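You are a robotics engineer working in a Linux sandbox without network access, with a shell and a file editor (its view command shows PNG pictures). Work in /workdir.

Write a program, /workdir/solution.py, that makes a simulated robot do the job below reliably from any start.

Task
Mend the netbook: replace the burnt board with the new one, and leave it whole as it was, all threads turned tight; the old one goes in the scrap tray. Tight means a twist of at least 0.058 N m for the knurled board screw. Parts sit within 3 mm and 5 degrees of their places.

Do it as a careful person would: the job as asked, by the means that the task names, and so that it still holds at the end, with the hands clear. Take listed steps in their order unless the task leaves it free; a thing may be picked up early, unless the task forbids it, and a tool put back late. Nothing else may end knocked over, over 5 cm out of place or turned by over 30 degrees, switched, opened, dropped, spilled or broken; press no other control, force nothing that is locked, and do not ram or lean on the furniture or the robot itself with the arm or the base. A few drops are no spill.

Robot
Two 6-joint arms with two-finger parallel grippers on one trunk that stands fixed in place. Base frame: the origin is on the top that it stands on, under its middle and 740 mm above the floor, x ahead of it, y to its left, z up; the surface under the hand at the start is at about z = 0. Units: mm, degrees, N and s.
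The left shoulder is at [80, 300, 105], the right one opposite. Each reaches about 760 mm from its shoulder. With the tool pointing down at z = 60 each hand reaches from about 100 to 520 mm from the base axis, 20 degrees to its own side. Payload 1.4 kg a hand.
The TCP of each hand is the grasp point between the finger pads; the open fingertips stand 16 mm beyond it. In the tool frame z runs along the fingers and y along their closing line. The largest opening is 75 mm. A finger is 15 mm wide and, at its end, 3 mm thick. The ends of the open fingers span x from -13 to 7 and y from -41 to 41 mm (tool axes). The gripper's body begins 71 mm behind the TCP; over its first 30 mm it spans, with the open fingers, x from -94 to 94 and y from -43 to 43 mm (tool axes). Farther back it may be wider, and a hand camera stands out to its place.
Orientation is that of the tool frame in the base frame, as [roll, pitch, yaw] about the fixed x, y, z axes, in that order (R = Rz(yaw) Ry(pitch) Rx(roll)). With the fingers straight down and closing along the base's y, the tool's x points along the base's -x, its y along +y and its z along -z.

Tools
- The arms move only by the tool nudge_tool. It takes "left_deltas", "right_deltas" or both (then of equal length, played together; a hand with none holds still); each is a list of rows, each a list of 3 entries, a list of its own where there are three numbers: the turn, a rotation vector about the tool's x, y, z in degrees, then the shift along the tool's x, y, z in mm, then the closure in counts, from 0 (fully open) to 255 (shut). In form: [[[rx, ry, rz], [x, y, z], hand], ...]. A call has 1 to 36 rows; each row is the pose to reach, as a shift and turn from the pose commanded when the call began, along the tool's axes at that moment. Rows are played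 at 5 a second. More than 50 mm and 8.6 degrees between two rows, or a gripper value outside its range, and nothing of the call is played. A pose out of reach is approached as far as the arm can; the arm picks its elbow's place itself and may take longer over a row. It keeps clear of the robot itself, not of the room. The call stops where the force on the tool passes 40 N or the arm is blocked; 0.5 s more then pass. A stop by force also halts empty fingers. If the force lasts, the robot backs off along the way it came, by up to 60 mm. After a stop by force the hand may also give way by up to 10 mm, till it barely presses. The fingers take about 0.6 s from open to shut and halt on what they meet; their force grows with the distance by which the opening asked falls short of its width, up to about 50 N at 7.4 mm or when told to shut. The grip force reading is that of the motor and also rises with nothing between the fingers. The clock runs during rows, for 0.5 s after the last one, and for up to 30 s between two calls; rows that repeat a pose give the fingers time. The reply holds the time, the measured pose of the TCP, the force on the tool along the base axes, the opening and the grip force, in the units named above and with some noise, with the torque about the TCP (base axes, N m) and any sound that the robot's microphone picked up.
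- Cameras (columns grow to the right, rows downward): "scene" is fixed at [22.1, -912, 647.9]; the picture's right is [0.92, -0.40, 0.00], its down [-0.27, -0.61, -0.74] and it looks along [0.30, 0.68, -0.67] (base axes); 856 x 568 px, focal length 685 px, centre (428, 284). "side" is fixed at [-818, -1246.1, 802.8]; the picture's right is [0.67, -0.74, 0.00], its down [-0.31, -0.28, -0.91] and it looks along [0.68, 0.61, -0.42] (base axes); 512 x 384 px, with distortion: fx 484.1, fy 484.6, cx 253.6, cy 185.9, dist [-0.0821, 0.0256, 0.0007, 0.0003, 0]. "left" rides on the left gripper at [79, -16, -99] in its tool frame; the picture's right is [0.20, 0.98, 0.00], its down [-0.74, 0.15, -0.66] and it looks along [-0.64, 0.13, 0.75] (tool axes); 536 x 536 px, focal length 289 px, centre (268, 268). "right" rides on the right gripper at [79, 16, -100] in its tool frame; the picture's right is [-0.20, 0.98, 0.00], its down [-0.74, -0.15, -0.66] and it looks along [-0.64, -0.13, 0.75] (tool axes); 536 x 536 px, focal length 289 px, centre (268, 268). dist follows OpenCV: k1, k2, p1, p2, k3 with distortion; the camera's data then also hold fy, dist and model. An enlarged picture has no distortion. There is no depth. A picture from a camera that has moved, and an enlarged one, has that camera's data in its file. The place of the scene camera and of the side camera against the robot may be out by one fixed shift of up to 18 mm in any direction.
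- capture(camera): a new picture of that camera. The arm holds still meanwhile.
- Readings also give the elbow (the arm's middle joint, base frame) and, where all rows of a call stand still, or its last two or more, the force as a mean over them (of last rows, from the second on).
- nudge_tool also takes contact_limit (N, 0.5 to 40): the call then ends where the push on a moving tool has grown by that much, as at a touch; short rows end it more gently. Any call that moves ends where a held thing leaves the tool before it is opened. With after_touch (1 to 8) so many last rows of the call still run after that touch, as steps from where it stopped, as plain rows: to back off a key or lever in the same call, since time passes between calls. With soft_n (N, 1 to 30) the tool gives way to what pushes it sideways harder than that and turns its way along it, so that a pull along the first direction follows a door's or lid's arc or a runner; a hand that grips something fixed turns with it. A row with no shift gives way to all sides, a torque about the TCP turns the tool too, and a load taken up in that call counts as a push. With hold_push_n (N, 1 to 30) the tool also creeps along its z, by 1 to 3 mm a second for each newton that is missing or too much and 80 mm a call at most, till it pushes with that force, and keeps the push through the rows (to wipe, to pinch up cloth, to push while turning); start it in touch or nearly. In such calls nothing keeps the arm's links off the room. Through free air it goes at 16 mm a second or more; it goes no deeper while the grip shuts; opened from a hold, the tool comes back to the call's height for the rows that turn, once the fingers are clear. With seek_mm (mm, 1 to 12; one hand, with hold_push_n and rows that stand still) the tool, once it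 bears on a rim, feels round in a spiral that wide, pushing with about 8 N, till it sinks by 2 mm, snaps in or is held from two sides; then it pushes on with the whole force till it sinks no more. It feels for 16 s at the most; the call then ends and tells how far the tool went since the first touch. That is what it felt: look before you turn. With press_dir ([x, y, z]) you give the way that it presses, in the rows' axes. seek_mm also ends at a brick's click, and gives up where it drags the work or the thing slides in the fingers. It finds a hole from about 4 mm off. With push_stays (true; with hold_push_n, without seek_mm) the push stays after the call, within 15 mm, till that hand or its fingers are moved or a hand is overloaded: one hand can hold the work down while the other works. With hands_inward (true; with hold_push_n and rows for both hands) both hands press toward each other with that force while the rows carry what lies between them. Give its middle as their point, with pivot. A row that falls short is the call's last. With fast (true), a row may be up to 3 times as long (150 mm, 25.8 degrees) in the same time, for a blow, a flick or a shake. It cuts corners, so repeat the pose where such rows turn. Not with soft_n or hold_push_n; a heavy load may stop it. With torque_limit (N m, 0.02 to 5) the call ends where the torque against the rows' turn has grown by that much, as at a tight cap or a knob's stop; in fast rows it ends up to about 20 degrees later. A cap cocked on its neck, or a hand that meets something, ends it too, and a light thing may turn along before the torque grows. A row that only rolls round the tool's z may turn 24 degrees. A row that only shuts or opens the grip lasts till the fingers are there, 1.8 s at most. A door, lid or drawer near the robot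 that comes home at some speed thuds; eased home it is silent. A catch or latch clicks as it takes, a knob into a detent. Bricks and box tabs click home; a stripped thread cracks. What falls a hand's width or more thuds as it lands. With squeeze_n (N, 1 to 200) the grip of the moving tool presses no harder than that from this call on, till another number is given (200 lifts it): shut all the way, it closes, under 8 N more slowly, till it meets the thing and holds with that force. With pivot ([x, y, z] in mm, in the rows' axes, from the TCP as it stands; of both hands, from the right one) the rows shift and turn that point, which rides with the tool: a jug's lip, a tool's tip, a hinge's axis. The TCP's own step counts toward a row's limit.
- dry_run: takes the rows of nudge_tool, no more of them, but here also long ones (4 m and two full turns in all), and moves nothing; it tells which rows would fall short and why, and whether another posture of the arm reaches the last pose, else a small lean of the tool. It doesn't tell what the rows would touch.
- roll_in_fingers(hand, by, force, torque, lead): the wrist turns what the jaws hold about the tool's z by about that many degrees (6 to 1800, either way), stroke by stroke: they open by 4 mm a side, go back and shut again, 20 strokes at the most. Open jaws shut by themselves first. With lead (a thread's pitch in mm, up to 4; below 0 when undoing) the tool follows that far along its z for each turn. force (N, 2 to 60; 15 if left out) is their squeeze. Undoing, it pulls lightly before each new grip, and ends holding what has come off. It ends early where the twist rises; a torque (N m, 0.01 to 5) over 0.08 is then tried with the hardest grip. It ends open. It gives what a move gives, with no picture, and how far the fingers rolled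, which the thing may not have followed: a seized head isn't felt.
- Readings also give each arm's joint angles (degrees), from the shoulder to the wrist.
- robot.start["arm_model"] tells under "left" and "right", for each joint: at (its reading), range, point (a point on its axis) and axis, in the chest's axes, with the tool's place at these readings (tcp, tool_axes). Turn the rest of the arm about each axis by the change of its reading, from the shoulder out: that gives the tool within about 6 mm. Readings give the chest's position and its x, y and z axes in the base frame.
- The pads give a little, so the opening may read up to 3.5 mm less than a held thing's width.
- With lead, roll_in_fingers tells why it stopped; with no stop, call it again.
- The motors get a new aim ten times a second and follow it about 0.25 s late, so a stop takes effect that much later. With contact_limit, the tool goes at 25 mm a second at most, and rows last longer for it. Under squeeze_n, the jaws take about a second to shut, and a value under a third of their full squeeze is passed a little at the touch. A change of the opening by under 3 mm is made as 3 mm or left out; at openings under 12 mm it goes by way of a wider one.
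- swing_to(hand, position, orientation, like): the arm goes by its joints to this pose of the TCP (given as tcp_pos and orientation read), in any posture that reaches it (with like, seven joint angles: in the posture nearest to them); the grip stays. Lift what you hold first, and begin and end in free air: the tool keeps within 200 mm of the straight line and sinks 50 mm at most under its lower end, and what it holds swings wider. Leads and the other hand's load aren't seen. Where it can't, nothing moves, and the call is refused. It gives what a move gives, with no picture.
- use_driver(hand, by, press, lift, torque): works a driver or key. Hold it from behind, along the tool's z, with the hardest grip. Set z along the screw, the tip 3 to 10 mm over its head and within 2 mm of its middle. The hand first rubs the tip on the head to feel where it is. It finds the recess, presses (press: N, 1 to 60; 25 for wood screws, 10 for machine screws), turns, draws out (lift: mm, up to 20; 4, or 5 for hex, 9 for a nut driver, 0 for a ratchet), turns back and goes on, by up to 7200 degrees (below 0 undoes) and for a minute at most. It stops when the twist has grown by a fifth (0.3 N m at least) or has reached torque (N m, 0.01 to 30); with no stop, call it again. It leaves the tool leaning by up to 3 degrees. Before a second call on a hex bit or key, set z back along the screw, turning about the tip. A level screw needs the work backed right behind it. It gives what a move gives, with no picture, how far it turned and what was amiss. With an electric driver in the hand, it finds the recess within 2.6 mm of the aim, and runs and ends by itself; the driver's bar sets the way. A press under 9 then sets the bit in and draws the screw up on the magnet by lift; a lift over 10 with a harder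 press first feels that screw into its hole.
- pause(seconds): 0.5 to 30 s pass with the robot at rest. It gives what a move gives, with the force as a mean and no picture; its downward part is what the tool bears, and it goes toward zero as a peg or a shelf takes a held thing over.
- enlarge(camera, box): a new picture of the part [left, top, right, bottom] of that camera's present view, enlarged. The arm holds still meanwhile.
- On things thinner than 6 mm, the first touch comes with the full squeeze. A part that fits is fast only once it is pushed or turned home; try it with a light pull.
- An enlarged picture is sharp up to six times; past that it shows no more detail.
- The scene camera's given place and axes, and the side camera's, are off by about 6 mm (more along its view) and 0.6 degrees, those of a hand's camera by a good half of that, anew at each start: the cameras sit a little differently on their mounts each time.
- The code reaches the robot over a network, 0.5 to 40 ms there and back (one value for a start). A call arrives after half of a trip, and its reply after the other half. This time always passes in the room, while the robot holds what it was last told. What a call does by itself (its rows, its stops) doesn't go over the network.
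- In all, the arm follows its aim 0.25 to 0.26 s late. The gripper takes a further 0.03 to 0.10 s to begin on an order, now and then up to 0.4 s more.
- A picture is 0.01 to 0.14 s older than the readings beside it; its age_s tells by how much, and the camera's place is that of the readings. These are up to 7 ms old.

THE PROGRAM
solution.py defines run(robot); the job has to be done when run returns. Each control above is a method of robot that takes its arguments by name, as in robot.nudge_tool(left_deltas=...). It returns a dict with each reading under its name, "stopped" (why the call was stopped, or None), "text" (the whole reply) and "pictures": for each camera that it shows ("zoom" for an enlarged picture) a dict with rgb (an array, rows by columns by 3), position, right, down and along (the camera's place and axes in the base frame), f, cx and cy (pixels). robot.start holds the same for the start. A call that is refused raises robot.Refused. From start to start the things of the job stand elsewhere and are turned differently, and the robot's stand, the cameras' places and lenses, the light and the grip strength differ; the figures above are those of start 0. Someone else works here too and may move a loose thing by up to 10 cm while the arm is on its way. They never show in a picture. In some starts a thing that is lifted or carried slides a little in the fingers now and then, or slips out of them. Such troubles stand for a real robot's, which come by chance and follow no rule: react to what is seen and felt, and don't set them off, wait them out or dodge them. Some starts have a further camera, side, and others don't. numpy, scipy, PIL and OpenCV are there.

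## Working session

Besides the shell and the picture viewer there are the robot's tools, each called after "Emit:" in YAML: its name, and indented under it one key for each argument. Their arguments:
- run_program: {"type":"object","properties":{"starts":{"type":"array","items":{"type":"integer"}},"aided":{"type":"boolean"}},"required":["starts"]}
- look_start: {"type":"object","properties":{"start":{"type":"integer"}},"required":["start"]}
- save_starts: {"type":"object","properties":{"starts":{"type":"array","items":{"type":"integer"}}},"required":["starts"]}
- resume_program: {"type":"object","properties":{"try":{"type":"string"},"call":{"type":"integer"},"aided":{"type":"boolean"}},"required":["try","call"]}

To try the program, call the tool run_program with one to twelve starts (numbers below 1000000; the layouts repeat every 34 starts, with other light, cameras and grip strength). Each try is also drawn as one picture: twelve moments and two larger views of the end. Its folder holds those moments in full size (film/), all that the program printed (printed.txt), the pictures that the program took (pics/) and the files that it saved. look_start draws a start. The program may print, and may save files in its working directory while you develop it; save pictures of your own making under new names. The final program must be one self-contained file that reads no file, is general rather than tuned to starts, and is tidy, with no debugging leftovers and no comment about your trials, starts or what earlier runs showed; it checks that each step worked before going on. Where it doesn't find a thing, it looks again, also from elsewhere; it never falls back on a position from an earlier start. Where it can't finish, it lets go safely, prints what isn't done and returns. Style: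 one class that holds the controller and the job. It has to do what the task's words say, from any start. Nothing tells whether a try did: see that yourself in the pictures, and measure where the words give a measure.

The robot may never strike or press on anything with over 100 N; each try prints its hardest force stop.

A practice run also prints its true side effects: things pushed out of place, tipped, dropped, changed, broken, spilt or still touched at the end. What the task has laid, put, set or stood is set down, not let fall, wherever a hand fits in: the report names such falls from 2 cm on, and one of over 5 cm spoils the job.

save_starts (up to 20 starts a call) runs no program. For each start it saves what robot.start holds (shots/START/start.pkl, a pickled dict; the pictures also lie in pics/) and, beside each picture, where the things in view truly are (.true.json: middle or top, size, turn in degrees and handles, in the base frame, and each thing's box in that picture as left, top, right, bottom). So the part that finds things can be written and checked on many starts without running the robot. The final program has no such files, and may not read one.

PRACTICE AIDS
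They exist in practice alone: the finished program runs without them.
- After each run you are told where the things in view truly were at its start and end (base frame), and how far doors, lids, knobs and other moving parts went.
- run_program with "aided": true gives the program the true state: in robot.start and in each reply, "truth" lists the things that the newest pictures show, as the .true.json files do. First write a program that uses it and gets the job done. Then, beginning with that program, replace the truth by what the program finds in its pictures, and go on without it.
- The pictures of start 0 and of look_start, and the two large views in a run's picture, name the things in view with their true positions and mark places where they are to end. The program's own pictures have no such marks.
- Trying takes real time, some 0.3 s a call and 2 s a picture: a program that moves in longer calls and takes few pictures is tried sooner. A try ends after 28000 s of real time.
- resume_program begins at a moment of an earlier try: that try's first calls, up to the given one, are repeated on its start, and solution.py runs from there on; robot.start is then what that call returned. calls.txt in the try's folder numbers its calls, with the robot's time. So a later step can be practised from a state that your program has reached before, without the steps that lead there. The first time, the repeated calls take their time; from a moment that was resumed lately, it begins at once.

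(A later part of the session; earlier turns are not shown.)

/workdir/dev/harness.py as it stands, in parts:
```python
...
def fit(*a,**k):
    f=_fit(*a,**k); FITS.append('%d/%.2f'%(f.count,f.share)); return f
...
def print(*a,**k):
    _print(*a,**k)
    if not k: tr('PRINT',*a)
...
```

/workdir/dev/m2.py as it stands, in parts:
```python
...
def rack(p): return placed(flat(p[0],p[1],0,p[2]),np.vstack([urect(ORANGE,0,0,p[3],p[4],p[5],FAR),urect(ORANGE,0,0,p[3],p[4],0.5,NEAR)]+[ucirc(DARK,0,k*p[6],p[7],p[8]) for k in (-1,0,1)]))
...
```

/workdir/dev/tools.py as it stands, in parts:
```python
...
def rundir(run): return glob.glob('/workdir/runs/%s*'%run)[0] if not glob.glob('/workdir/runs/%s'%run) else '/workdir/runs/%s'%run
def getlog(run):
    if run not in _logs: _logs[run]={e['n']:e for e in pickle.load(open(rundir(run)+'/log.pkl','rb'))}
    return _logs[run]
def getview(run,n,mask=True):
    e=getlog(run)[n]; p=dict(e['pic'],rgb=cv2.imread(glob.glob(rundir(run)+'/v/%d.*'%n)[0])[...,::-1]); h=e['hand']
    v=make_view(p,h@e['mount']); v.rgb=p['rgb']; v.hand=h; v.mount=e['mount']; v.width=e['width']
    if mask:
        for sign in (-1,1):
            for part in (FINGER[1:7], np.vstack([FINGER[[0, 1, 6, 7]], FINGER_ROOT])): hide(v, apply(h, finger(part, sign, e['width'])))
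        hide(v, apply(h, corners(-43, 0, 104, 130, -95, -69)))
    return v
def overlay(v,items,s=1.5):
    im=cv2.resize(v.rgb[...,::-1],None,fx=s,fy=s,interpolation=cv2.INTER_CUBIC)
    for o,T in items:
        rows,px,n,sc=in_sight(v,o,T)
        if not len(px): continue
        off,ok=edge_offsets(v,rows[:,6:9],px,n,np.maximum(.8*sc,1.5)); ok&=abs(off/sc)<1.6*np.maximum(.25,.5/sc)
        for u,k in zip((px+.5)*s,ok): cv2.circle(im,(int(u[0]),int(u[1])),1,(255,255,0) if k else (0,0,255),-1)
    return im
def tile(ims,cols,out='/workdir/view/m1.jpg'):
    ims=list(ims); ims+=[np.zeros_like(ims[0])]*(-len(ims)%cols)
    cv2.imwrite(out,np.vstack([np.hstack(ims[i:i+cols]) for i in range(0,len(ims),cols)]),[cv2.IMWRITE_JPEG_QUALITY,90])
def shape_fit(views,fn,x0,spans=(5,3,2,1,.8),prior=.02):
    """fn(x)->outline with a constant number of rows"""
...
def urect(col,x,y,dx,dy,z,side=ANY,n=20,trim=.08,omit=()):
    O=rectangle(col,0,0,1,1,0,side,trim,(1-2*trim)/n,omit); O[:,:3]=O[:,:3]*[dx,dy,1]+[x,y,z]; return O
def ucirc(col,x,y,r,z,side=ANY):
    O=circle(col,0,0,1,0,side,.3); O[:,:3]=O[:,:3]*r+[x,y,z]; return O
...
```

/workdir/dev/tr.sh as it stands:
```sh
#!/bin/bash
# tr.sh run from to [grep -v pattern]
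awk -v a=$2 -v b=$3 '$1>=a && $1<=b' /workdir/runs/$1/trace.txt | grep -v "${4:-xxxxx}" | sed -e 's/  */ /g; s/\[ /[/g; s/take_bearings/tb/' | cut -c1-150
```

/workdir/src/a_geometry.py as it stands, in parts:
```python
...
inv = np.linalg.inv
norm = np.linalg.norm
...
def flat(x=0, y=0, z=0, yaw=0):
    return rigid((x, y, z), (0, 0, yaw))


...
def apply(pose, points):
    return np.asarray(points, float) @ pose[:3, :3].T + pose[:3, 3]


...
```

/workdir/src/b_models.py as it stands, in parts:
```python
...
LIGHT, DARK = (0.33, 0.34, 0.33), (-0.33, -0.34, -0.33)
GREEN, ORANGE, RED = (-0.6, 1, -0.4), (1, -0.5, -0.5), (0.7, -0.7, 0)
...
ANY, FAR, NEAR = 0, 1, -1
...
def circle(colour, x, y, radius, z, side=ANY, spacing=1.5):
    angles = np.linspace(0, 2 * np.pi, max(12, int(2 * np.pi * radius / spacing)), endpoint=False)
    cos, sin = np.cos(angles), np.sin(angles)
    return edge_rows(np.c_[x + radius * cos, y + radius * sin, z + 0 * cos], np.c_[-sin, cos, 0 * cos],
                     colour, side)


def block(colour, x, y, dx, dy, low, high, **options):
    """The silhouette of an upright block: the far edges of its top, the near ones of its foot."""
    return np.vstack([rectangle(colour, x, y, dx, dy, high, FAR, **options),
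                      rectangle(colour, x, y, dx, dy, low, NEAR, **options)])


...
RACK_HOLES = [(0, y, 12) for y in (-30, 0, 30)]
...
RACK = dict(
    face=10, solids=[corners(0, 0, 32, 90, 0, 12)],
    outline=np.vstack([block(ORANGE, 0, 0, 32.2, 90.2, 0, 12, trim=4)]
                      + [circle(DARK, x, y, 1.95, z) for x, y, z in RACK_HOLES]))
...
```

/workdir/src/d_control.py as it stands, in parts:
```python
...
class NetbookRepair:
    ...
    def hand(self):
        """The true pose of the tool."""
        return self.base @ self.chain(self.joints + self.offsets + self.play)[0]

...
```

Emit:
run_program:
  starts: [113,117,119,123,126,128,131,133,135,124,107,108]

```text
start 113: the program ran to its end; ended at 739 s after 1090 calls; force stops 0; side effects: none; picture: runs/023_start113/film.png
truly, at the start (base frame, mm): new board middle [470.0, 31.0, 16.0], turned 133.0 degrees; knurled board screw middle [403.0, -167.0, 19.0], turned -90.0 degrees; knurled board screw middle [336.0, -167.0, 19.0], turned -90.0 degrees; knurled board screw middle [336.0, -272.0, 19.0], turned -90.0 degrees; netbook cooler middle [382.0, -303.0, 20.0], turned -90.0 degrees; netbook battery middle [289.0, -257.0, 18.0], turned -90.0 degrees; burnt board middle [366.0, -219.0, 21.0], turned -90.0 degrees; scrap top [370.0, -529.0, 4.0], turned -100.0 degrees; red power plug middle [292.0, 223.0, 6.0], turned 180.0 degrees; yellow network plug middle [327.0, 167.0, 7.0], turned 180.0 degrees; netbook leaflet middle [596.0, -342.0, 133.0], turned -89.0 degrees; wiring chart middle [603.0, 375.0, 133.0], turned -90.0 degrees; black power plug middle [222.0, 218.0, 6.0], turned 180.0 degrees; green data plug middle [257.0, 163.0, 5.0], turned 180.0 degrees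; scrap tray middle [370.0, -529.0, 13.0], turned -100.0 degrees; blue data plug middle [187.0, 173.0, 5.0], turned 180.0 degrees
truly, at the end (base frame, mm): new board middle [-1.0, -531.0, 6.0], turned -18.0 degrees; knurled board screw middle [330.0, -26.0, 5.0], turned 67.0 degrees; knurled board screw middle [293.0, -35.0, 15.0], turned 128.0 degrees; knurled board screw middle [336.0, -272.0, 19.0], turned -90.0 degrees; netbook cooler middle [192.0, -423.0, 8.0], turned -81.0 degrees; netbook battery middle [184.0, -25.0, 8.0], turned 66.0 degrees; burnt board middle [366.0, -220.0, 21.0], turned -90.0 degrees; scrap top [370.0, -529.0, 4.0], turned -100.0 degrees; red power plug middle [292.0, 223.0, 6.0], turned 180.0 degrees; foam pad middle [451.0, -22.0, 5.0], turned -91.0 degrees; yellow network plug middle [327.0, 167.0, 7.0], turned 180.0 degrees; green data plug middle [257.0, 163.0, 5.0], turned 180.0 degrees; wiring chart middle [603.0, 375.0, 133.0], turned -90.0 degrees; black power plug middle [222.0, 218.0, 6.0], turned 180.0 degrees; blue data plug middle [187.0, 173.0, 5.0], turned 180.0 degrees; netbook leaflet middle [596.0, -342.0, 133.0], turned -89.0 degrees
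Trouble in undoing screw 2: the screw 2 does not go into its hole.
Trouble in undoing screw 2: the screw 2 does not go into its hole.
Trouble in undoing screw 2: the hand does not come to rest at its aim.
Trouble in undoing screw 2: the hand does not come to rest at its aim.
Trouble in undoing screw 2: the hand does not come to rest at its aim.
Trouble in undoing screw 2: the hand does not come to rest at its aim.
GAVE UP at undoing screw 2
real time 977 cpu 40

start 117: the program ran to its end; ended at 1139 s after 931 calls; force stops 0; side effects: none; picture: runs/023_start117/film.png
truly, at the start (base frame, mm): new board middle [493.0, 21.0, 6.0], turned 121.0 degrees; knurled board screw middle [353.0, -167.0, 19.0], turned -90.0 degrees; knurled board screw middle [286.0, -167.0, 19.0], turned -90.0 degrees; knurled board screw middle [286.0, -272.0, 19.0], turned -90.0 degrees; netbook cooler middle [332.0, -303.0, 20.0], turned -90.0 degrees; netbook battery middle [239.0, -257.0, 18.0], turned -90.0 degrees; burnt board middle [316.0, -219.0, 21.0], turned -90.0 degrees; scrap top [338.0, -534.0, 4.0], turned -96.0 degrees; netbook leaflet middle [549.0, -291.0, 133.0], turned -89.0 degrees; wiring chart middle [553.0, 375.0, 133.0], turned -90.0 degrees; yellow network plug middle [277.0, 167.0, 7.0], turned 180.0 degrees; scrap tray middle [338.0, -534.0, 13.0], turned -96.0 degrees; blue data plug middle [137.0, 173.0, 5.0], turned 180.0 degrees; foam pad middle [337.0, -5.0, 5.0], turned -90.0 degrees
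truly, at the end (base frame, mm): new board middle [316.0, -219.0, 21.0], turned -90.0 degrees; knurled board screw middle [353.0, -168.0, 19.0], turned 66.0 degrees; knurled board screw middle [286.0, -167.0, 19.0], turned 52.0 degrees; knurled board screw middle [286.0, -271.0, 19.0], turned 53.0 degrees; netbook cooler middle [332.0, -303.0, 20.0], turned -90.0 degrees; netbook battery middle [239.0, -257.0, 18.0], turned -90.0 degrees; burnt board middle [337.0, -532.0, 10.0], turned -96.0 degrees; scrap top [338.0, -534.0, 4.0], turned -96.0 degrees; wiring chart middle [553.0, 375.0, 133.0], turned -90.0 degrees; yellow network plug middle [277.0, 167.0, 7.0], turned 180.0 degrees; netbook leaflet middle [549.0, -291.0, 133.0], turned -89.0 degrees; foam pad middle [337.0, -5.0, 5.0], turned -90.0 degrees; scrap tray middle [338.0, -534.0, 13.0], turned -96.0 degrees; blue data plug middle [137.0, 173.0, 5.0], turned 180.0 degrees
mended; twists [0.1, 0.131, 0.128]
real time 1229 cpu 49

start 119: the program ran to its end; ended at 1029 s after 920 calls; force stops 0; side effects: none; picture: runs/023_start119/film.png
truly, at the start (base frame, mm): new board middle [502.0, 12.0, 16.0], turned 103.0 degrees; knurled board screw middle [403.0, -167.0, 19.0], turned -90.0 degrees; knurled board screw middle [336.0, -167.0, 19.0], turned -90.0 degrees; knurled board screw middle [336.0, -272.0, 19.0], turned -90.0 degrees; netbook cooler middle [382.0, -303.0, 20.0], turned -90.0 degrees; netbook battery middle [289.0, -257.0, 18.0], turned -90.0 degrees; burnt board middle [366.0, -219.0, 21.0], turned -90.0 degrees; scrap top [310.0, -528.0, 4.0], turned -104.0 degrees; red power plug middle [292.0, 223.0, 6.0], turned 180.0 degrees; yellow network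 plug middle [327.0, 167.0, 7.0], turned 180.0 degrees; netbook leaflet middle [583.0, -343.0, 133.0], turned -89.0 degrees; wiring chart middle [603.0, 375.0, 133.0], turned -90.0 degrees; blue data plug middle [187.0, 173.0, 5.0], turned 180.0 degrees; scrap tray middle [310.0, -528.0, 13.0], turned -104.0 degrees; foam pad middle [455.0, -37.0, 5.0], turned -93.0 degrees
truly, at the end (base frame, mm): new board middle [366.0, -219.0, 21.0], turned -90.0 degrees; knurled board screw middle [403.0, -168.0, 19.0], turned 49.0 degrees; knurled board screw middle [336.0, -167.0, 19.0], turned 46.0 degrees; knurled board screw middle [336.0, -271.0, 19.0], turned 53.0 degrees; netbook cooler middle [382.0, -303.0, 20.0], turned -90.0 degrees; netbook battery middle [289.0, -257.0, 18.0], turned -90.0 degrees; burnt board middle [309.0, -527.0, 10.0], turned -104.0 degrees; scrap top [310.0, -528.0, 4.0], turned -104.0 degrees; red power plug middle [292.0, 223.0, 6.0], turned 180.0 degrees; yellow network plug middle [327.0, 167.0, 7.0], turned 180.0 degrees; wiring chart middle [603.0, 375.0, 133.0], turned -90.0 degrees; netbook leaflet middle [583.0, -343.0, 133.0], turned -89.0 degrees; foam pad middle [455.0, -37.0, 5.0], turned -93.0 degrees; scrap tray middle [310.0, -528.0, 13.0], turned -104.0 degrees
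mended; twists [0.099, 0.102, 0.112]
real time 1175 cpu 29

start 123: the program ran to its end; ended at 1011 s after 885 calls; force stops 0; side effects: none; picture: runs/023_start123/film.png
truly, at the start (base frame, mm): new board middle [506.0, -15.0, 16.0], turned -24.0 degrees; knurled board screw middle [403.0, -217.0, 19.0], turned -90.0 degrees; knurled board screw middle [336.0, -217.0, 19.0], turned -90.0 degrees; knurled board screw middle [336.0, -322.0, 19.0], turned -90.0 degrees; netbook cooler middle [382.0, -353.0, 20.0], turned -90.0 degrees; netbook battery middle [289.0, -307.0, 18.0], turned -90.0 degrees; burnt board middle [366.0, -269.0, 21.0], turned -90.0 degrees; scrap top [337.0, -583.0, 4.0], turned -89.0 degrees; netbook leaflet middle [583.0, -380.0, 133.0], turned -90.0 degrees; wiring chart middle [603.0, 325.0, 133.0], turned -90.0 degrees; red power plug middle [292.0, 173.0, 6.0], turned 180.0 degrees; yellow network plug middle [327.0, 117.0, 7.0], turned 180.0 degrees; black power plug middle [222.0, 168.0, 6.0], turned 180.0 degrees; green data plug middle [257.0, 113.0, 5.0], turned 180.0 degrees; foam pad middle [447.0, -54.0, 5.0], turned -103.0 degrees; blue data plug middle [187.0, 123.0, 5.0], turned 180.0 degrees
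truly, at the end (base frame, mm): new board middle [366.0, -269.0, 21.0], turned -90.0 degrees; knurled board screw middle [336.0, -218.0, 19.0], turned 53.0 degrees; knurled board screw middle [336.0, -322.0, 19.0], turned 48.0 degrees; netbook cooler middle [382.0, -353.0, 20.0], turned -90.0 degrees; netbook battery middle [288.0, -308.0, 18.0], turned -90.0 degrees; burnt board middle [336.0, -585.0, 10.0], turned -89.0 degrees; scrap top [337.0, -583.0, 4.0], turned -89.0 degrees; wiring chart middle [603.0, 325.0, 133.0], turned -90.0 degrees; yellow network plug middle [327.0, 117.0, 7.0], turned 180.0 degrees; netbook leaflet middle [583.0, -380.0, 133.0], turned -90.0 degrees; green data plug middle [257.0, 113.0, 5.0], turned 180.0 degrees; scrap tray middle [337.0, -583.0, 13.0], turned -89.0 degrees; foam pad middle [447.0, -54.0, 5.0], turned -103.0 degrees; blue data plug middle [187.0, 123.0, 5.0], turned 180.0 degrees
mended; twists [0.113, 0.104, 0.137]
real time 1158 cpu 27

start 126: the program ran to its end; ended at 1069 s after 881 calls; force stops 0; side effects: none; picture: runs/023_start126/film.png
truly, at the start (base frame, mm): new board middle [454.0, 24.0, 16.0], turned 161.0 degrees; knurled board screw middle [403.0, -167.0, 19.0], turned -90.0 degrees; knurled board screw middle [336.0, -167.0, 19.0], turned -90.0 degrees; knurled board screw middle [336.0, -272.0, 19.0], turned -90.0 degrees; netbook cooler middle [382.0, -303.0, 20.0], turned -90.0 degrees; netbook battery middle [289.0, -257.0, 18.0], turned -90.0 degrees; burnt board middle [366.0, -219.0, 21.0], turned -90.0 degrees; scrap top [372.0, -514.0, 4.0], turned -95.0 degrees; red power plug middle [292.0, 223.0, 6.0], turned 180.0 degrees; yellow network plug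 middle [327.0, 167.0, 7.0], turned 180.0 degrees; netbook leaflet middle [593.0, -293.0, 133.0], turned -88.0 degrees; wiring chart middle [603.0, 375.0, 133.0], turned -90.0 degrees; black power plug middle [222.0, 218.0, 6.0], turned 180.0 degrees; green data plug middle [257.0, 163.0, 5.0], turned 180.0 degrees; scrap tray middle [372.0, -514.0, 13.0], turned -95.0 degrees; blue data plug middle [187.0, 173.0, 5.0], turned 180.0 degrees
truly, at the end (base frame, mm): new board middle [366.0, -219.0, 21.0], turned -90.0 degrees; knurled board screw middle [403.0, -167.0, 19.0], turned 33.0 degrees; knurled board screw middle [336.0, -167.0, 19.0], turned 44.0 degrees; knurled board screw middle [336.0, -271.0, 19.0], turned 51.0 degrees; netbook cooler middle [382.0, -303.0, 20.0], turned -90.0 degrees; netbook battery middle [289.0, -258.0, 18.0], turned -90.0 degrees; burnt board middle [372.0, -512.0, 10.0], turned -95.0 degrees; scrap top [372.0, -514.0, 4.0], turned -95.0 degrees; red power plug middle [292.0, 223.0, 6.0], turned 180.0 degrees; yellow network plug middle [327.0, 167.0, 7.0], turned 180.0 degrees; wiring chart middle [603.0, 375.0, 133.0], turned -90.0 degrees; black power plug middle [222.0, 218.0, 6.0], turned 180.0 degrees; green data plug middle [257.0, 163.0, 5.0], turned 180.0 degrees; netbook leaflet middle [593.0, -293.0, 133.0], turned -88.0 degrees; foam pad middle [393.0, -22.0, 5.0], turned -106.0 degrees; blue data plug middle [187.0, 173.0, 5.0], turned 180.0 degrees
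Trouble in undoing screw 2: the hand does not come to rest at its aim.
mended; twists [0.102, 0.129, 0.162]
real time 1137 cpu 28

start 128: the program ran to its end; ended at 1310 s after 1050 calls; force stops 0; side effects: none; picture: runs/023_start128/film.png
truly, at the start (base frame, mm): new board middle [547.0, 39.0, 6.0], turned 101.0 degrees; knurled board screw middle [403.0, -167.0, 19.0], turned -90.0 degrees; knurled board screw middle [336.0, -167.0, 19.0], turned -90.0 degrees; knurled board screw middle [336.0, -272.0, 19.0], turned -90.0 degrees; netbook cooler middle [382.0, -303.0, 20.0], turned -90.0 degrees; netbook battery middle [289.0, -257.0, 18.0], turned -90.0 degrees; burnt board middle [366.0, -219.0, 21.0], turned -90.0 degrees; scrap top [373.0, -525.0, 4.0], turned -84.0 degrees; red power plug middle [292.0, 223.0, 6.0], turned 180.0 degrees; netbook leaflet middle [593.0, -322.0, 133.0], turned -91.0 degrees; yellow network plug middle [327.0, 167.0, 7.0], turned 180.0 degrees; wiring chart middle [603.0, 375.0, 133.0], turned -90.0 degrees; black power plug middle [222.0, 218.0, 6.0], turned 180.0 degrees; green data plug middle [257.0, 163.0, 5.0], turned 180.0 degrees; scrap tray middle [373.0, -525.0, 13.0], turned -84.0 degrees; blue data plug middle [187.0, 173.0, 5.0], turned 180.0 degrees
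truly, at the end (base frame, mm): new board middle [366.0, -219.0, 21.0], turned -90.0 degrees; knurled board screw middle [403.0, -168.0, 19.0], turned 44.0 degrees; knurled board screw middle [336.0, -168.0, 19.0], turned 47.0 degrees; knurled board screw middle [336.0, -272.0, 19.0], turned 55.0 degrees; netbook cooler middle [382.0, -303.0, 20.0], turned -90.0 degrees; netbook battery middle [289.0, -258.0, 18.0], turned -90.0 degrees; burnt board middle [373.0, -524.0, 10.0], turned -84.0 degrees; scrap top [373.0, -525.0, 4.0], turned -84.0 degrees; red power plug middle [292.0, 223.0, 6.0], turned 180.0 degrees; yellow network plug middle [327.0, 167.0, 7.0], turned 180.0 degrees; wiring chart middle [603.0, 375.0, 133.0], turned -90.0 degrees; black power plug middle [222.0, 218.0, 6.0], turned 180.0 degrees; green data plug middle [257.0, 163.0, 5.0], turned 180.0 degrees; netbook leaflet middle [593.0, -322.0, 133.0], turned -91.0 degrees; blue data plug middle [187.0, 173.0, 5.0], turned 180.0 degrees; foam pad middle [387.0, -5.0, 5.0], turned -90.0 degrees
mended; twists [0.13, 0.115, 0.13]
real time 1377 cpu 90

start 131: the program ran to its end; ended at 613 s after 682 calls; force stops 1, the hardest at 42 N; side effects: none; picture: runs/023_start131/film.png
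truly, at the start (base frame, mm): new board middle [341.0, 20.0, 18.0], turned 44.0 degrees; knurled board screw middle [403.0, -167.0, 19.0], turned -90.0 degrees; knurled board screw middle [336.0, -167.0, 19.0], turned -90.0 degrees; knurled board screw middle [336.0, -272.0, 19.0], turned -90.0 degrees; netbook cooler middle [382.0, -303.0, 20.0], turned -90.0 degrees; netbook battery middle [289.0, -257.0, 18.0], turned -90.0 degrees; burnt board middle [366.0, -219.0, 21.0], turned -90.0 degrees; scrap top [511.0, -484.0, 4.0], turned -96.0 degrees; yellow network plug middle [327.0, 167.0, 7.0], turned 180.0 degrees; netbook leaflet middle [564.0, -156.0, 133.0], turned -92.0 degrees; wiring chart middle [603.0, 375.0, 133.0], turned -90.0 degrees; black power plug middle [222.0, 218.0, 6.0], turned 180.0 degrees; green data plug middle [257.0, 163.0, 5.0], turned 180.0 degrees; scrap tray middle [511.0, -484.0, 13.0], turned -96.0 degrees; blue data plug middle [187.0, 173.0, 5.0], turned 180.0 degrees; foam pad middle [388.0, -22.0, 5.0], turned -87.0 degrees
truly, at the end (base frame, mm): new board middle [171.0, -89.0, 6.0], turned 138.0 degrees; knurled board screw middle [293.0, -5.0, 15.0], turned 134.0 degrees; knurled board screw middle [292.0, -35.0, 15.0], turned 134.0 degrees; knurled board screw middle [281.0, 4.0, 21.0], turned 134.0 degrees; netbook cooler middle [27.0, -600.0, 8.0], turned -177.0 degrees; netbook battery middle [7.0, -509.0, 8.0], turned 0.0 degrees; burnt board middle [366.0, -219.0, 21.0], turned -90.0 degrees; scrap top [511.0, -484.0, 4.0], turned -96.0 degrees; yellow network plug middle [327.0, 167.0, 7.0], turned 180.0 degrees; wiring chart middle [603.0, 375.0, 133.0], turned -90.0 degrees; black power plug middle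 [222.0, 218.0, 6.0], turned 180.0 degrees; green data plug middle [257.0, 163.0, 5.0], turned 180.0 degrees; netbook leaflet middle [564.0, -156.0, 133.0], turned -92.0 degrees; foam pad middle [388.0, -22.0, 5.0], turned -87.0 degrees; blue data plug middle [187.0, 173.0, 5.0], turned 180.0 degrees; scrap tray middle [511.0, -484.0, 13.0], turned -96.0 degrees
Trouble in undoing screw 2: the hand does not come to rest at its aim.
Trouble in undoing screw 3: stopped in row 1 (right hand): the force on the tool passed its limit at 42 N (the readings are from after the stop); the commanded pose is now the measured one.
Trouble in undoing screw 3: the hand does not come to rest at its aim.
Trouble in undoing screw 3: the hand does not come to rest at its aim.
Trouble in undoing screw 3: the screw 3 is not where it should be.
Trouble in undoing screw 3: the screw 3 is not where it should be.
Trouble in undoing screw 3: the screw 3 is not where it should be.
GAVE UP at undoing screw 3
real time 753 cpu 22

start 133: the program ran to its end; ended at 1159 s after 1001 calls; force stops 0; side effects: none; picture: runs/023_start133/film.png
truly, at the start (base frame, mm): new board middle [543.0, 37.0, 6.0], turned 146.0 degrees; knurled board screw middle [403.0, -167.0, 19.0], turned -90.0 degrees; knurled board screw middle [336.0, -167.0, 19.0], turned -90.0 degrees; knurled board screw middle [336.0, -272.0, 19.0], turned -90.0 degrees; netbook cooler middle [382.0, -303.0, 20.0], turned -90.0 degrees; netbook battery middle [289.0, -257.0, 18.0], turned -90.0 degrees; burnt board middle [366.0, -219.0, 21.0], turned -90.0 degrees; scrap top [368.0, -518.0, 4.0], turned -100.0 degrees; netbook leaflet middle [589.0, -268.0, 133.0], turned -91.0 degrees; yellow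 network plug middle [327.0, 167.0, 7.0], turned 180.0 degrees; wiring chart middle [603.0, 375.0, 133.0], turned -90.0 degrees; black power plug middle [222.0, 218.0, 6.0], turned 180.0 degrees; scrap tray middle [368.0, -518.0, 13.0], turned -100.0 degrees; blue data plug middle [187.0, 173.0, 5.0], turned 180.0 degrees; foam pad middle [387.0, -5.0, 5.0], turned -90.0 degrees
truly, at the end (base frame, mm): new board middle [366.0, -219.0, 21.0], turned -90.0 degrees; knurled board screw middle [403.0, -168.0, 19.0], turned 40.0 degrees; knurled board screw middle [336.0, -167.0, 19.0], turned 49.0 degrees; knurled board screw middle [336.0, -271.0, 19.0], turned 53.0 degrees; netbook cooler middle [382.0, -303.0, 20.0], turned -90.0 degrees; netbook battery middle [288.0, -258.0, 18.0], turned -90.0 degrees; burnt board middle [373.0, -519.0, 10.0], turned -100.0 degrees; scrap top [368.0, -518.0, 4.0], turned -100.0 degrees; yellow network plug middle [327.0, 167.0, 7.0], turned 180.0 degrees; wiring chart middle [603.0, 375.0, 133.0], turned -90.0 degrees; black power plug middle [222.0, 218.0, 6.0], turned 180.0 degrees; blue data plug middle [187.0, 173.0, 5.0], turned 180.0 degrees; foam pad middle [387.0, -5.0, 5.0], turned -90.0 degrees; scrap tray middle [368.0, -518.0, 13.0], turned -100.0 degrees; netbook leaflet middle [593.0, -405.0, 133.0], turned -84.0 degrees
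Trouble in clearing the screw rack: right hand out of reach, approached as far as the arm can.
Trouble in clearing the screw rack: right hand out of reach, approached as far as the arm can.
Trouble in clearing the screw rack: right hand out of reach, approached as far as the arm can.
Trouble in clearing the screw rack: right hand out of reach, approached as far as the arm can.
Trouble in scrapping the burnt board: the burnt board does not lie flat in the tray.
mended; twists [0.144, 0.103, 0.13]
real time 1240 cpu 33

start 135: the program ran to its end; ended at 736 s after 640 calls; force stops 0; side effects: none; picture: runs/023_start135/film.png
truly, at the start (base frame, mm): new board middle [466.0, 37.0, 13.0], turned 84.0 degrees; knurled board screw middle [403.0, -167.0, 19.0], turned -90.0 degrees; knurled board screw middle [336.0, -167.0, 19.0], turned -90.0 degrees; knurled board screw middle [336.0, -272.0, 19.0], turned -90.0 degrees; netbook cooler middle [382.0, -303.0, 20.0], turned -90.0 degrees; netbook battery middle [289.0, -257.0, 18.0], turned -90.0 degrees; burnt board middle [366.0, -219.0, 21.0], turned -90.0 degrees; scrap top [353.0, -546.0, 4.0], turned -86.0 degrees; netbook leaflet middle [581.0, -272.0, 133.0], turned -90.0 degrees; yellow network plug middle [327.0, 167.0, 7.0], turned 180.0 degrees; wiring chart middle [603.0, 375.0, 133.0], turned -90.0 degrees; scrap tray middle [353.0, -546.0, 13.0], turned -86.0 degrees; foam pad middle [390.0, -25.0, 5.0], turned -85.0 degrees
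truly, at the end (base frame, mm): new board middle [366.0, -220.0, 21.0], turned -90.0 degrees; knurled board screw middle [411.0, -146.0, 15.0], turned -91.0 degrees; knurled board screw middle [336.0, -167.0, 19.0], turned 48.0 degrees; knurled board screw middle [293.0, 25.0, 15.0], turned 156.0 degrees; netbook cooler middle [127.0, -565.0, 8.0], turned -78.0 degrees; netbook battery middle [225.0, -525.0, 8.0], turned -72.0 degrees; burnt board middle [354.0, -547.0, 10.0], turned -86.0 degrees; scrap top [353.0, -546.0, 4.0], turned -86.0 degrees; foam pad middle [390.0, -25.0, 5.0], turned -85.0 degrees; yellow network plug middle [327.0, 167.0, 7.0], turned 180.0 degrees; netbook leaflet middle [581.0, -272.0, 133.0], turned -90.0 degrees; wiring chart middle [603.0, 375.0, 133.0], turned -90.0 degrees; scrap tray middle [353.0, -546.0, 13.0], turned -86.0 degrees
Trouble in tightening screw 2: the screw 2 is not where it should be.
Trouble in tightening screw 2: the screw 2 is not where it should be.
Trouble in tightening screw 2: the screw 2 is not where it should be.
Trouble in tightening screw 2: the screw 2 is not where it should be.
Trouble in tightening screw 2: the screw 2 is not where it should be.
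Trouble in tightening screw 2: the screw 2 is not where it should be.
GAVE UP at tightening screw 2
real time 824 cpu 37

start 124: the program ran to its end; ended at 1320 s after 988 calls; force stops 0; side effects: none; picture: runs/023_start124/film.png
truly, at the start (base frame, mm): new board middle [370.0, -127.0, 17.0], turned 61.0 degrees; knurled board screw middle [403.0, -267.0, 19.0], turned -90.0 degrees; knurled board screw middle [336.0, -267.0, 19.0], turned -90.0 degrees; knurled board screw middle [336.0, -372.0, 19.0], turned -90.0 degrees; netbook cooler middle [382.0, -403.0, 20.0], turned -90.0 degrees; netbook battery middle [289.0, -357.0, 18.0], turned -90.0 degrees; burnt board middle [366.0, -319.0, 21.0], turned -90.0 degrees; scrap top [385.0, -619.0, 4.0], turned -103.0 degrees; netbook leaflet middle [594.0, -294.0, 133.0], turned -93.0 degrees; wiring chart middle [603.0, 275.0, 133.0], turned -90.0 degrees; foam pad middle [394.0, -115.0, 5.0], turned -92.0 degrees; yellow network plug middle [327.0, 67.0, 7.0], turned 180.0 degrees; black power plug middle [222.0, 118.0, 6.0], turned 180.0 degrees; blue data plug middle [187.0, 73.0, 5.0], turned 180.0 degrees; scrap tray middle [385.0, -619.0, 13.0], turned -103.0 degrees
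truly, at the end (base frame, mm): new board middle [366.0, -319.0, 21.0], turned -90.0 degrees; knurled board screw middle [403.0, -267.0, 19.0], turned 50.0 degrees; knurled board screw middle [336.0, -268.0, 19.0], turned 47.0 degrees; knurled board screw middle [336.0, -372.0, 19.0], turned 53.0 degrees; netbook cooler middle [68.0, -394.0, 8.0], turned 100.0 degrees; netbook battery middle [184.0, -443.0, 8.0], turned -105.0 degrees; burnt board middle [388.0, -623.0, 10.0], turned -103.0 degrees; scrap top [385.0, -619.0, 4.0], turned -103.0 degrees; wiring chart middle [603.0, 275.0, 133.0], turned -90.0 degrees; red power plug middle [292.0, 123.0, 6.0], turned 180.0 degrees; yellow network plug middle [327.0, 67.0, 7.0], turned 180.0 degrees; black power plug middle [222.0, 118.0, 6.0], turned 180.0 degrees; green data plug middle [257.0, 63.0, 5.0], turned 180.0 degrees; blue data plug middle [187.0, 73.0, 5.0], turned 180.0 degrees; scrap tray middle [385.0, -619.0, 13.0], turned -103.0 degrees; foam pad middle [394.0, -115.0, 5.0], turned -92.0 degrees
Trouble in scrapping the burnt board: the scrap tray is not where it was last seen.
Trouble in scrapping the burnt board: the scrap tray is not where it was last seen.
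Trouble in scrapping the burnt board: the scrap tray is not where it was last seen.
Trouble in scrapping the burnt board: the scrap tray is not where it was last seen.
Trouble in fitting the cooler: right hand out of reach, approached as far as the arm can.
Trouble in fitting the cooler: right hand out of reach, approached as far as the arm can.
Trouble in fitting the cooler: right hand out of reach, approached as far as the arm can.
Trouble in fitting the cooler: right hand out of reach, approached as far as the arm can.
Trouble in fitting the cooler: right hand out of reach, approached as far as the arm can.
Trouble in fitting the cooler: right hand out of reach, approached as far as the arm can.
GAVE UP at fitting the cooler
real time 1431 cpu 85

start 107: the program ran to its end; ended at 1008 s after 858 calls; force stops 0; side effects: none; picture: runs/023_start107/film.png
truly, at the start (base frame, mm): new board middle [353.0, -129.0, 18.0], turned -141.0 degrees; knurled board screw middle [403.0, -267.0, 19.0], turned -90.0 degrees; knurled board screw middle [336.0, -267.0, 19.0], turned -90.0 degrees; knurled board screw middle [336.0, -372.0, 19.0], turned -90.0 degrees; netbook cooler middle [382.0, -403.0, 20.0], turned -90.0 degrees; netbook battery middle [289.0, -357.0, 18.0], turned -90.0 degrees; burnt board middle [366.0, -319.0, 21.0], turned -90.0 degrees; scrap top [338.0, -627.0, 4.0], turned -96.0 degrees; wiring chart middle [603.0, 275.0, 133.0], turned -90.0 degrees; netbook leaflet middle [603.0, -320.0, 133.0], turned -90.0 degrees; red power plug middle [292.0, 123.0, 6.0], turned 180.0 degrees; foam pad middle [376.0, -83.0, 5.0], turned -90.0 degrees; yellow network plug middle [327.0, 67.0, 7.0], turned 180.0 degrees;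 black power plug middle [222.0, 118.0, 6.0], turned 180.0 degrees; green data plug middle [257.0, 63.0, 5.0], turned 180.0 degrees; blue data plug middle [187.0, 73.0, 5.0], turned 180.0 degrees
truly, at the end (base frame, mm): new board middle [366.0, -320.0, 21.0], turned -90.0 degrees; knurled board screw middle [403.0, -268.0, 19.0], turned 52.0 degrees; knurled board screw middle [336.0, -268.0, 19.0], turned 53.0 degrees; knurled board screw middle [336.0, -371.0, 19.0], turned 53.0 degrees; netbook cooler middle [382.0, -403.0, 20.0], turned -90.0 degrees; netbook battery middle [288.0, -357.0, 18.0], turned -90.0 degrees; burnt board middle [338.0, -625.0, 10.0], turned -96.0 degrees; scrap top [338.0, -627.0, 4.0], turned -96.0 degrees; wiring chart middle [603.0, 275.0, 133.0], turned -90.0 degrees; red power plug middle [292.0, 123.0, 6.0], turned 180.0 degrees; yellow network plug middle [327.0, 67.0, 7.0], turned 180.0 degrees; netbook leaflet middle [603.0, -320.0, 133.0], turned -90.0 degrees; black power plug middle [222.0, 118.0, 6.0], turned 180.0 degrees; scrap tray middle [338.0, -627.0, 13.0], turned -96.0 degrees; green data plug middle [257.0, 63.0, 5.0], turned 180.0 degrees; foam pad middle [376.0, -83.0, 5.0], turned -90.0 degrees
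Trouble in setting screw 1: the hand does not come to rest at its aim.
Trouble in setting screw 2: the hand does not come to rest at its aim.
mended; twists [0.094, 0.12, 0.111]
real time 1134 cpu 28

start 108: the program ran to its end; ended at 1068 s after 930 calls; force stops 0; side effects: none; picture: runs/023_start108/film.png
truly, at the start (base frame, mm): new board middle [366.0, 60.0, 17.0], turned -134.0 degrees; knurled board screw middle [403.0, -167.0, 19.0], turned -90.0 degrees; knurled board screw middle [336.0, -167.0, 19.0], turned -90.0 degrees; knurled board screw middle [336.0, -272.0, 19.0], turned -90.0 degrees; netbook cooler middle [382.0, -303.0, 20.0], turned -90.0 degrees; netbook battery middle [289.0, -257.0, 18.0], turned -90.0 degrees; burnt board middle [366.0, -219.0, 21.0], turned -90.0 degrees; scrap top [433.0, -538.0, 4.0], turned -96.0 degrees; yellow network plug middle [327.0, 167.0, 7.0], turned 180.0 degrees; wiring chart middle [603.0, 375.0, 133.0], turned -90.0 degrees; netbook leaflet middle [586.0, -175.0, 133.0], turned -90.0 degrees; scrap tray middle [433.0, -538.0, 13.0], turned -96.0 degrees; blue data plug middle [187.0, 173.0, 5.0], turned 180.0 degrees; foam pad middle [387.0, -5.0, 5.0], turned -90.0 degrees
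truly, at the end (base frame, mm): new board middle [366.0, -220.0, 21.0], turned -89.0 degrees; knurled board screw middle [403.0, -168.0, 19.0], turned 37.0 degrees; knurled board screw middle [336.0, -167.0, 19.0], turned 48.0 degrees; knurled board screw middle [336.0, -271.0, 19.0], turned 47.0 degrees; netbook cooler middle [382.0, -303.0, 20.0], turned -90.0 degrees; netbook battery middle [289.0, -257.0, 18.0], turned -90.0 degrees; burnt board middle [435.0, -538.0, 10.0], turned -96.0 degrees; scrap top [433.0, -538.0, 4.0], turned -96.0 degrees; red power plug middle [292.0, 223.0, 6.0], turned 180.0 degrees; yellow network plug middle [327.0, 167.0, 7.0], turned 180.0 degrees; wiring chart middle [603.0, 375.0, 133.0], turned -90.0 degrees; black power plug middle [222.0, 218.0, 6.0], turned 180.0 degrees; green data plug middle [257.0, 163.0, 5.0], turned 180.0 degrees; netbook leaflet middle [586.0, -175.0, 133.0], turned -90.0 degrees; blue data plug middle [187.0, 173.0, 5.0], turned 180.0 degrees; foam pad middle [387.0, -6.0, 5.0], turned -90.0 degrees
Trouble in setting screw 2: the hand does not come to rest at its aim.
mended; twists [0.136, 0.095, 0.096]
real time 1167 cpu 31
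```

```bash
cd /workdir; grep "spot screw rack True" runs/023_start113/trace.txt runs/023_start131/trace.txt | cut -c1-200; n=$(grep "lift_screw True" runs/023_start113/trace.txt | sed -n 2p | cut -d' ' -f1); dev/tr.sh 023_start113 $n $((n+50)) | sed 's/ lag \[[^]]*\]//'
```

```text
runs/023_start113/trace.txt:18    spot screw rack True 151/0.86 85/0.48 93/0.53 151/0.86 86/0.49 93/0.53 [-38.27 265.45   0.93   2.45  -0.01]
runs/023_start113/trace.txt:73    spot screw rack True 91/0.52 125/0.71 124/0.70 91/0.52 91/0.52 126/0.72 [-39.07 264.28   1.62   2.04   0.04]
runs/023_start131/trace.txt:68    spot screw rack True 167/0.99 93/0.53 38/0.22 167/0.99 93/0.53 [-38.41 265.64  -1.04   0.58   0.26]
runs/023_start131/trace.txt:70    spot screw rack True 86/0.49 176/1.00 176/1.00 93/0.53 86/0.49 176/1.00 [-37.66 265.64   0.02   1.74   0.24]
265 lift_screw True
266 travel [-38.44 265.27 45.92 0.18 53.99] miss [-1.25 -0.17 -0.79] F [-0.7, -0.2, 1.2]
267 tb 85/0.62 [-0.9 1.34 -2.75 -0.15 0.01 0.23] at [-38.09 266.79 43.95 0.32 53.98]
268 see_head 56/1.00 56/1.00 [0. -0. 0. 0. -0. -0.22] at [-38.72 265.78 39.74 0.17 -133.95] grip [1.17 -0.06 4.21]
270 tb 82/0.66 [-1. 0.62 -0.16 -0.05 0.07 0.15] at [-39.57 265.23 36.85 0.48 54.03]
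272 tb 83/0.67 [0.56 -0.52 -0.47 -0.18 -0.07 -0.17] at [-37.96 264.71 34.62 0.34 53.76]
274 tb 84/0.67 [0.88 -0.55 0.09 -0.11 -0.11 -0.21] at [-37.56 265.54 35.67 0.47 53.75]
276 tb 84/0.64 [-0.64 0.91 -0.11 0.03 -0. 0.24] at [-38.01 266.21 37.46 0.3 54.08]
278 tb 83/0.67 [0.78 -0.38 0.35 -0.02 -0.08 -0.17] at [-38.8 264.28 37.66 0.43 54.02]
280 tb 83/0.66 [-0.56 0.12 0.04 0.02 0.05 0.02] at [-39.37 264.51 37.23 0.11 54.04]
282 tb 84/0.64 [0.08 0.08 0.26 -0.03 -0.07 0.07] at [-38.2 266. 37.06 0.14 54.01]
284 tb 83/0.64 [-0.1 0.04 -0.38 -0.06 0. 0.03] at [-38.61 265.54 36.59 0.17 54.04]
284 line_up calls 15 [0.16 -0.27 0.12 0.02 -0.03 -0.05]
288 press (3, 12.0) calls 4 [0.05 -0.74 -4.27] F [-0.9, -1.8, 5.1] over 2.8 False
289 tb 82/0.66 [-0.59 0.18 1.08 0.04 0.08 0.09] at [-39.14 264.97 33.4 0.16 54.03]
290 see_head 56/1.00 56/1.00 [-0. 0. 0. -0. -0. -0.38] at [-39.79 263.98 29.19 0.17 -134.28] grip [1.17 -0.06 4.21]
293 tb 83/0.65 [-0.15 0.34 -0.44 -0.03 -0.02 -0.07] at [-38.29 265.57 35.85 0.19 53.97]
293 line_up calls 1 [0.09 -0.1 0.35 0.1 -0.14 0.02]
296 press (3, 12.0) calls 3 [-0.02 -0.33 -2.69] F [-1.3, -1.9, 4.1] over 2.4 False
297 tb 82/0.66 [-0.39 -0.11 0.29 -0.02 0.01 0.1 ] at [-38.7 265.14 33.44 0.21 53.96]
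298 see_head 56/1.00 56/1.00 [0. -0. -0. -0. -0. -0.09] at [-39.34 264.14 29.23 0.19 -134.44] grip [1.17 -0.06 4.21]
301 tb 83/0.67 [0.19 0.3 -0.55 -0.02 -0.07 -0.05] at [-37.9 264.69 35.29 0.24 53.81]
303 tb 83/0.66 [0.64 -0.6 -0.24 -0.1 -0.08 -0.16] at [-37.74 264.87 35.84 0.36 53.85]
305 tb 83/0.67 [0.27 -0.31 0.06 -0.03 -0.04 -0.01] at [-37.98 264.63 35.57 0.36 53.94]
307 tb 84/0.64 [0.61 -0.11 0.17 0.03 -0.05 -0.11] at [-37.27 266.52 37.36 0.5 54.03]
309 tb 83/0.65 [-0.14 0.32 0.32 0.02 0.06 0.12] at [-38.51 264.94 36.2 0.05 54.05]
309 line_up calls 9 [0.29 0.52 0.04 -0.04 -0.16 -0.06]
312 press (3, 12.0) calls 3 [-0.61 -0.64 -2.86] F [3.2, 3.5, 5.7] over 2.1 False
313 tb 82/0.66 [-0.4 -0.35 0.12 -0.03 0.04 -0.1 ] at [-39.52 263.94 33.46 0.29 54.05]
314 see_head 56/1.00 56/1.00 [-0. 0. 0. -0. -0. -0.21] at [-40.17 262.95 29.26 0.35 -134.56] grip [1.17 -0.05 4.21]
```

```bash
cd /workdir; cat >> dev/tools.py <<'E'
def state(run,n=None):
    f=sorted(glob.glob(rundir(run)+'/state_*.pkl'),key=lambda p:int(p.split('_')[-1][:-4])); f=[p for p in f if n is None or int(p.split('_')[-1][:-4])<=n]
    return SimpleNamespace(**pickle.load(open(f[-1],'rb')))
E
grep -n "force on the tool" -B8 runs/023_start131/trace.txt | sed -e 's/  */ /g; s/ lag \[[^]]*\]//' | cut -c1-150 | head -10; n=$(grep "lift_screw True" runs/023_start131/trace.txt | sed -n 3p | cut -d' ' -f1); dev/tr.sh 023_start131 $n $((n+8)) | sed 's/ lag \[[^]]*\]//'; cat > /tmp/a.py <<E
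exec(open('/workdir/dev/tools.py').read())
ims=[]
for run,n in (('023_start113',73),('023_start113',284),('023_start131',$n+2)):
    v=getview(run,n); T=state(run).rack.pose; f=fit(v,RACK['outline'],T,(1.5,.7) if n>80 else (8,8,2,1,1,6),4,v.hand[:3,3]); ims.append(overlay(v,[(RACK['outline'],f.pose)],1.2)); print(f.count,f.share,v.rgb.shape)
tile(ims,3)
E
python3 /tmp/a.py
```

```text
464-585 see_head 56/1.00 56/1.00 [ 0.01 -0. 0. 0. -0. -0.02] at [ 5.8 -3.61 41.19 0. 84.73] grip [ 0.84 -0.08 2.87]
465-586 lift_screw True
466-587 travel [-37.36 296.37 44.57 0.2 55.32] miss [-1.73 -4.38 -0.26] F [0.5, 0.6, 1.1]
467-588 take_bearings 61/0.44 120/0.78 [-3.86 6.28 11.77 -0.73 0.37 0.2 ] at [-39.49 307.03 56.6 0.52 55.05]
468-589 see_head 56/1.00 56/1.00 [-0. -0. -0. 0. 0. 0.07] at [ -39.93 306.28 53.74 0.54 -110.98] grip [ 0.84 -0.08 2.87]
469-591 take_bearings 70/0.52 [ 1.17 -0.74 0.44 -0.11 -0.17 0.03] at [-37.16 300.85 44.76 1.32 55.09]
470-593 take_bearings 121/0.88 [-2.74 2.27 4.48 0.53 0.28 -0.12] at [-40.58 300.81 46.1 1.67 54.97]
471-595 take_bearings 115/0.88 [ 0.25 0.45 4.5 0.46 -0.16 0.05] at [-40.54 300.5 46.08 1.93 54.93]
472:596 !! None stopped in row 1 (right hand): the force on the tool passed its limit at 42 N (the readings are from after the stop); the commanded po
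473:596 ?? ['stops so far: 1, the hardest at 42 N', 'stopped in row 1 (right hand): the force on the tool passed its limit at 42 N (the readings are f
586 lift_screw True
587 travel [-37.36 296.37 44.57 0.2 55.32] miss [-1.73 -4.38 -0.26] F [0.5, 0.6, 1.1]
588 tb 61/0.44 120/0.78 [-3.86 6.28 11.77 -0.73 0.37 0.2 ] at [-39.49 307.03 56.6 0.52 55.05]
589 see_head 56/1.00 56/1.00 [-0. -0. -0. 0. 0. 0.07] at [-39.93 306.28 53.74 0.54 -110.98] grip [0.84 -0.08 2.87]
591 tb 70/0.52 [1.17 -0.74 0.44 -0.11 -0.17 0.03] at [-37.16 300.85 44.76 1.32 55.09]
593 tb 121/0.88 [-2.74 2.27 4.48 0.53 0.28 -0.12] at [-40.58 300.81 46.1 1.67 54.97]
122 0.6931818181818182 (536, 536, 3)
85 0.5666666666666667 (536, 536, 3)
63 0.3772455089820359 (536, 536, 3)
```

View /workdir/view/m1.jpg

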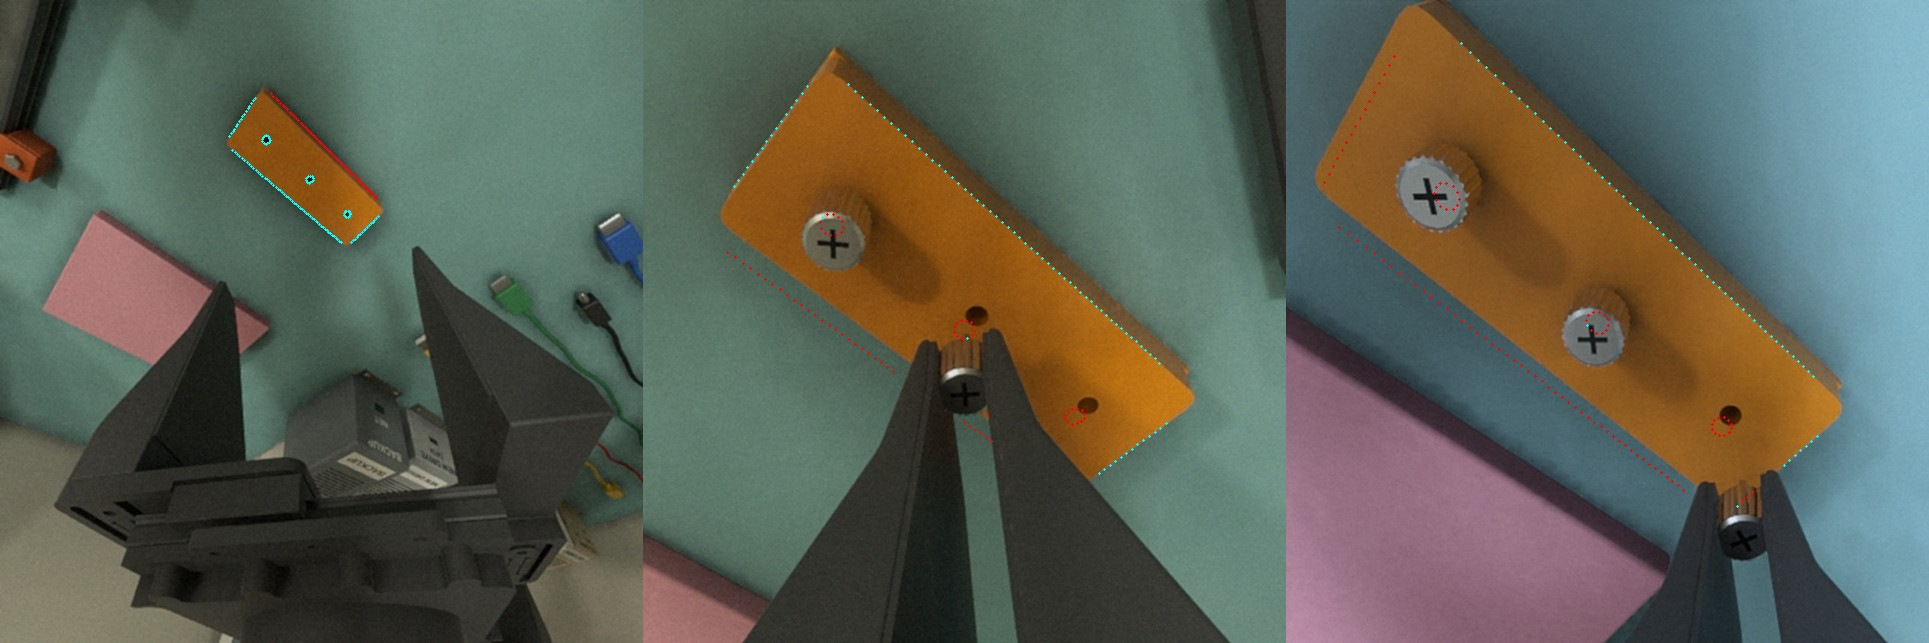

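```bash
cd /workdir; cat > /tmp/a.py <<'E'
exec(open('/workdir/dev/tools.py').read())
rng=np.random.default_rng(0)
def model(c,h): return np.vstack([block(c, 0, 0, 32.2, 90.2, 0, 12, trim=4)]+[circle(DARK, x, y, 1.95, z,spacing=h) for x, y, z in RACK_HOLES])
M=[model(ORANGE,1.5),model((.5,-.85,-.15),.5),model((.6,-1,0),.5),model((.45,-.6,-.35),.5)]
VV=[]
for d in sorted(glob.glob('/workdir/runs/02[23]_*')):
    run=d.split('/')[-1]; L=getlog(run); T=state(run).rack.pose; R=[]
    ns=[n for n,e in L.items() if 'pic' in e and 640<e['pic']['f']<690]
    for n in ns[::max(1,len(ns)//12)]:
        v=getview(run,n); p=v.hand[:3,3]
        ref=max((fit(v,M[1],flat(x,y)@T,(3,.7),3,p) for x in (-3,0,3) for y in (-3,0,3)),key=lambda f:f.count); G=flat(*rng.normal(0,1.5,3))@ref.pose
        F=[fit(v,m,G,(1.5,.7),4,p) for m in M]; q=apply(inv(ref.pose),p)
        R.append([f.share for f in F]+[norm(apply(f.pose,q)-p) for f in F]); v.camera=inv(ref.pose)@v.camera; VV.append(v) if len(R)%4==0 else 0
    R=np.array(R); print(run,R[:,:4].min(0),R[:,:4].mean(0),R[:,4:].max(0))
def fn(p): return np.vstack([urect((.5,-.85,-.15),0,0,p[0],p[1],12,FAR,trim=.14),urect((.5,-.85,-.15),0,0,p[2],p[3],p[4],NEAR,trim=.14)]+[ucirc(DARK,0,y*p[5],p[6],12) for y in (-1,0,1)])
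print(shape_fit(VV,fn,[32.2,90.2,32.2,90.2,0,30,1.95],(1,.8)))
E
python3 /tmp/a.py
```

```text
022_start104 [0.77 0.2  0.63 0.2 ] [0.89 0.76 0.82 0.76] [1.4  3.98 1.05 4.24]
022_start105 [0.53 0.65 0.65 0.65] [0.84 0.8  0.8  0.8 ] [4.53 0.91 0.49 0.93]
022_start109 [0.65 0.72 0.72 0.72] [0.9  0.89 0.9  0.89] [3.61 0.36 0.48 0.31]
022_start110 [0.81 0.68 0.69 0.69] [0.91 0.85 0.86 0.86] [0.51 0.5  0.54 0.59]
022_start112 [0.6  0.61 0.6  0.61] [0.85 0.81 0.81 0.81] [4.37 4.04 4.02 4.06]
022_start125 [0.49 0.49 0.5  0.51] [0.85 0.79 0.79 0.79] [4.68 5.34 5.36 5.39]
023_start107 [0.2  0.18 0.18 0.18] [0.82 0.78 0.78 0.78] [5.58 5.32 5.37 5.28]
023_start108 [0.51 0.66 0.64 0.67] [0.88 0.83 0.83 0.84] [2.96 0.67 0.78 0.57]
023_start113 [0.58 0.85 0.85 0.86] [0.88 0.88 0.88 0.88] [3.37 0.18 0.23 0.28]
023_start117 [0.71 0.58 0.58 0.58] [0.89 0.81 0.82 0.81] [0.45 3.87 0.27 1.59]
023_start119 [0.62 0.67 0.67 0.67] [0.87 0.85 0.85 0.85] [3.92 0.9  0.75 0.92]
023_start123 [0.53 0.43 0.43 0.43] [0.86 0.79 0.79 0.79] [5.83 5.83 5.83 5.83]
023_start124 [0.81 0.68 0.68 0.68] [0.89 0.83 0.83 0.83] [2.02 0.3  0.51 0.49]
023_start126 [0.48 0.34 0.35 0.41] [0.88 0.8  0.8  0.8 ] [3.44 3.19 3.19 3.4 ]
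023_start128 [0.54 0.48 0.48 0.48] [0.86 0.79 0.79 0.77] [4.15 3.72 3.76 3.66]
023_start131 [0.86 0.76 0.77 0.77] [0.91 0.85 0.85 0.85] [1.62 2.32 1.8  2.39]
023_start133 [0.73 0.6  0.61 0.61] [0.89 0.82 0.82 0.82] [1.25 0.58 0.7  0.3 ]
023_start135 [0.8  0.67 0.51 0.67] [0.9  0.83 0.82 0.83] [0.85 0.46 1.99 0.54]
(array([32.16, 90.27, 32.14, 90.2 , -0.04, 30.05,  2.06]), 5982, 0.046353488783317326)
```

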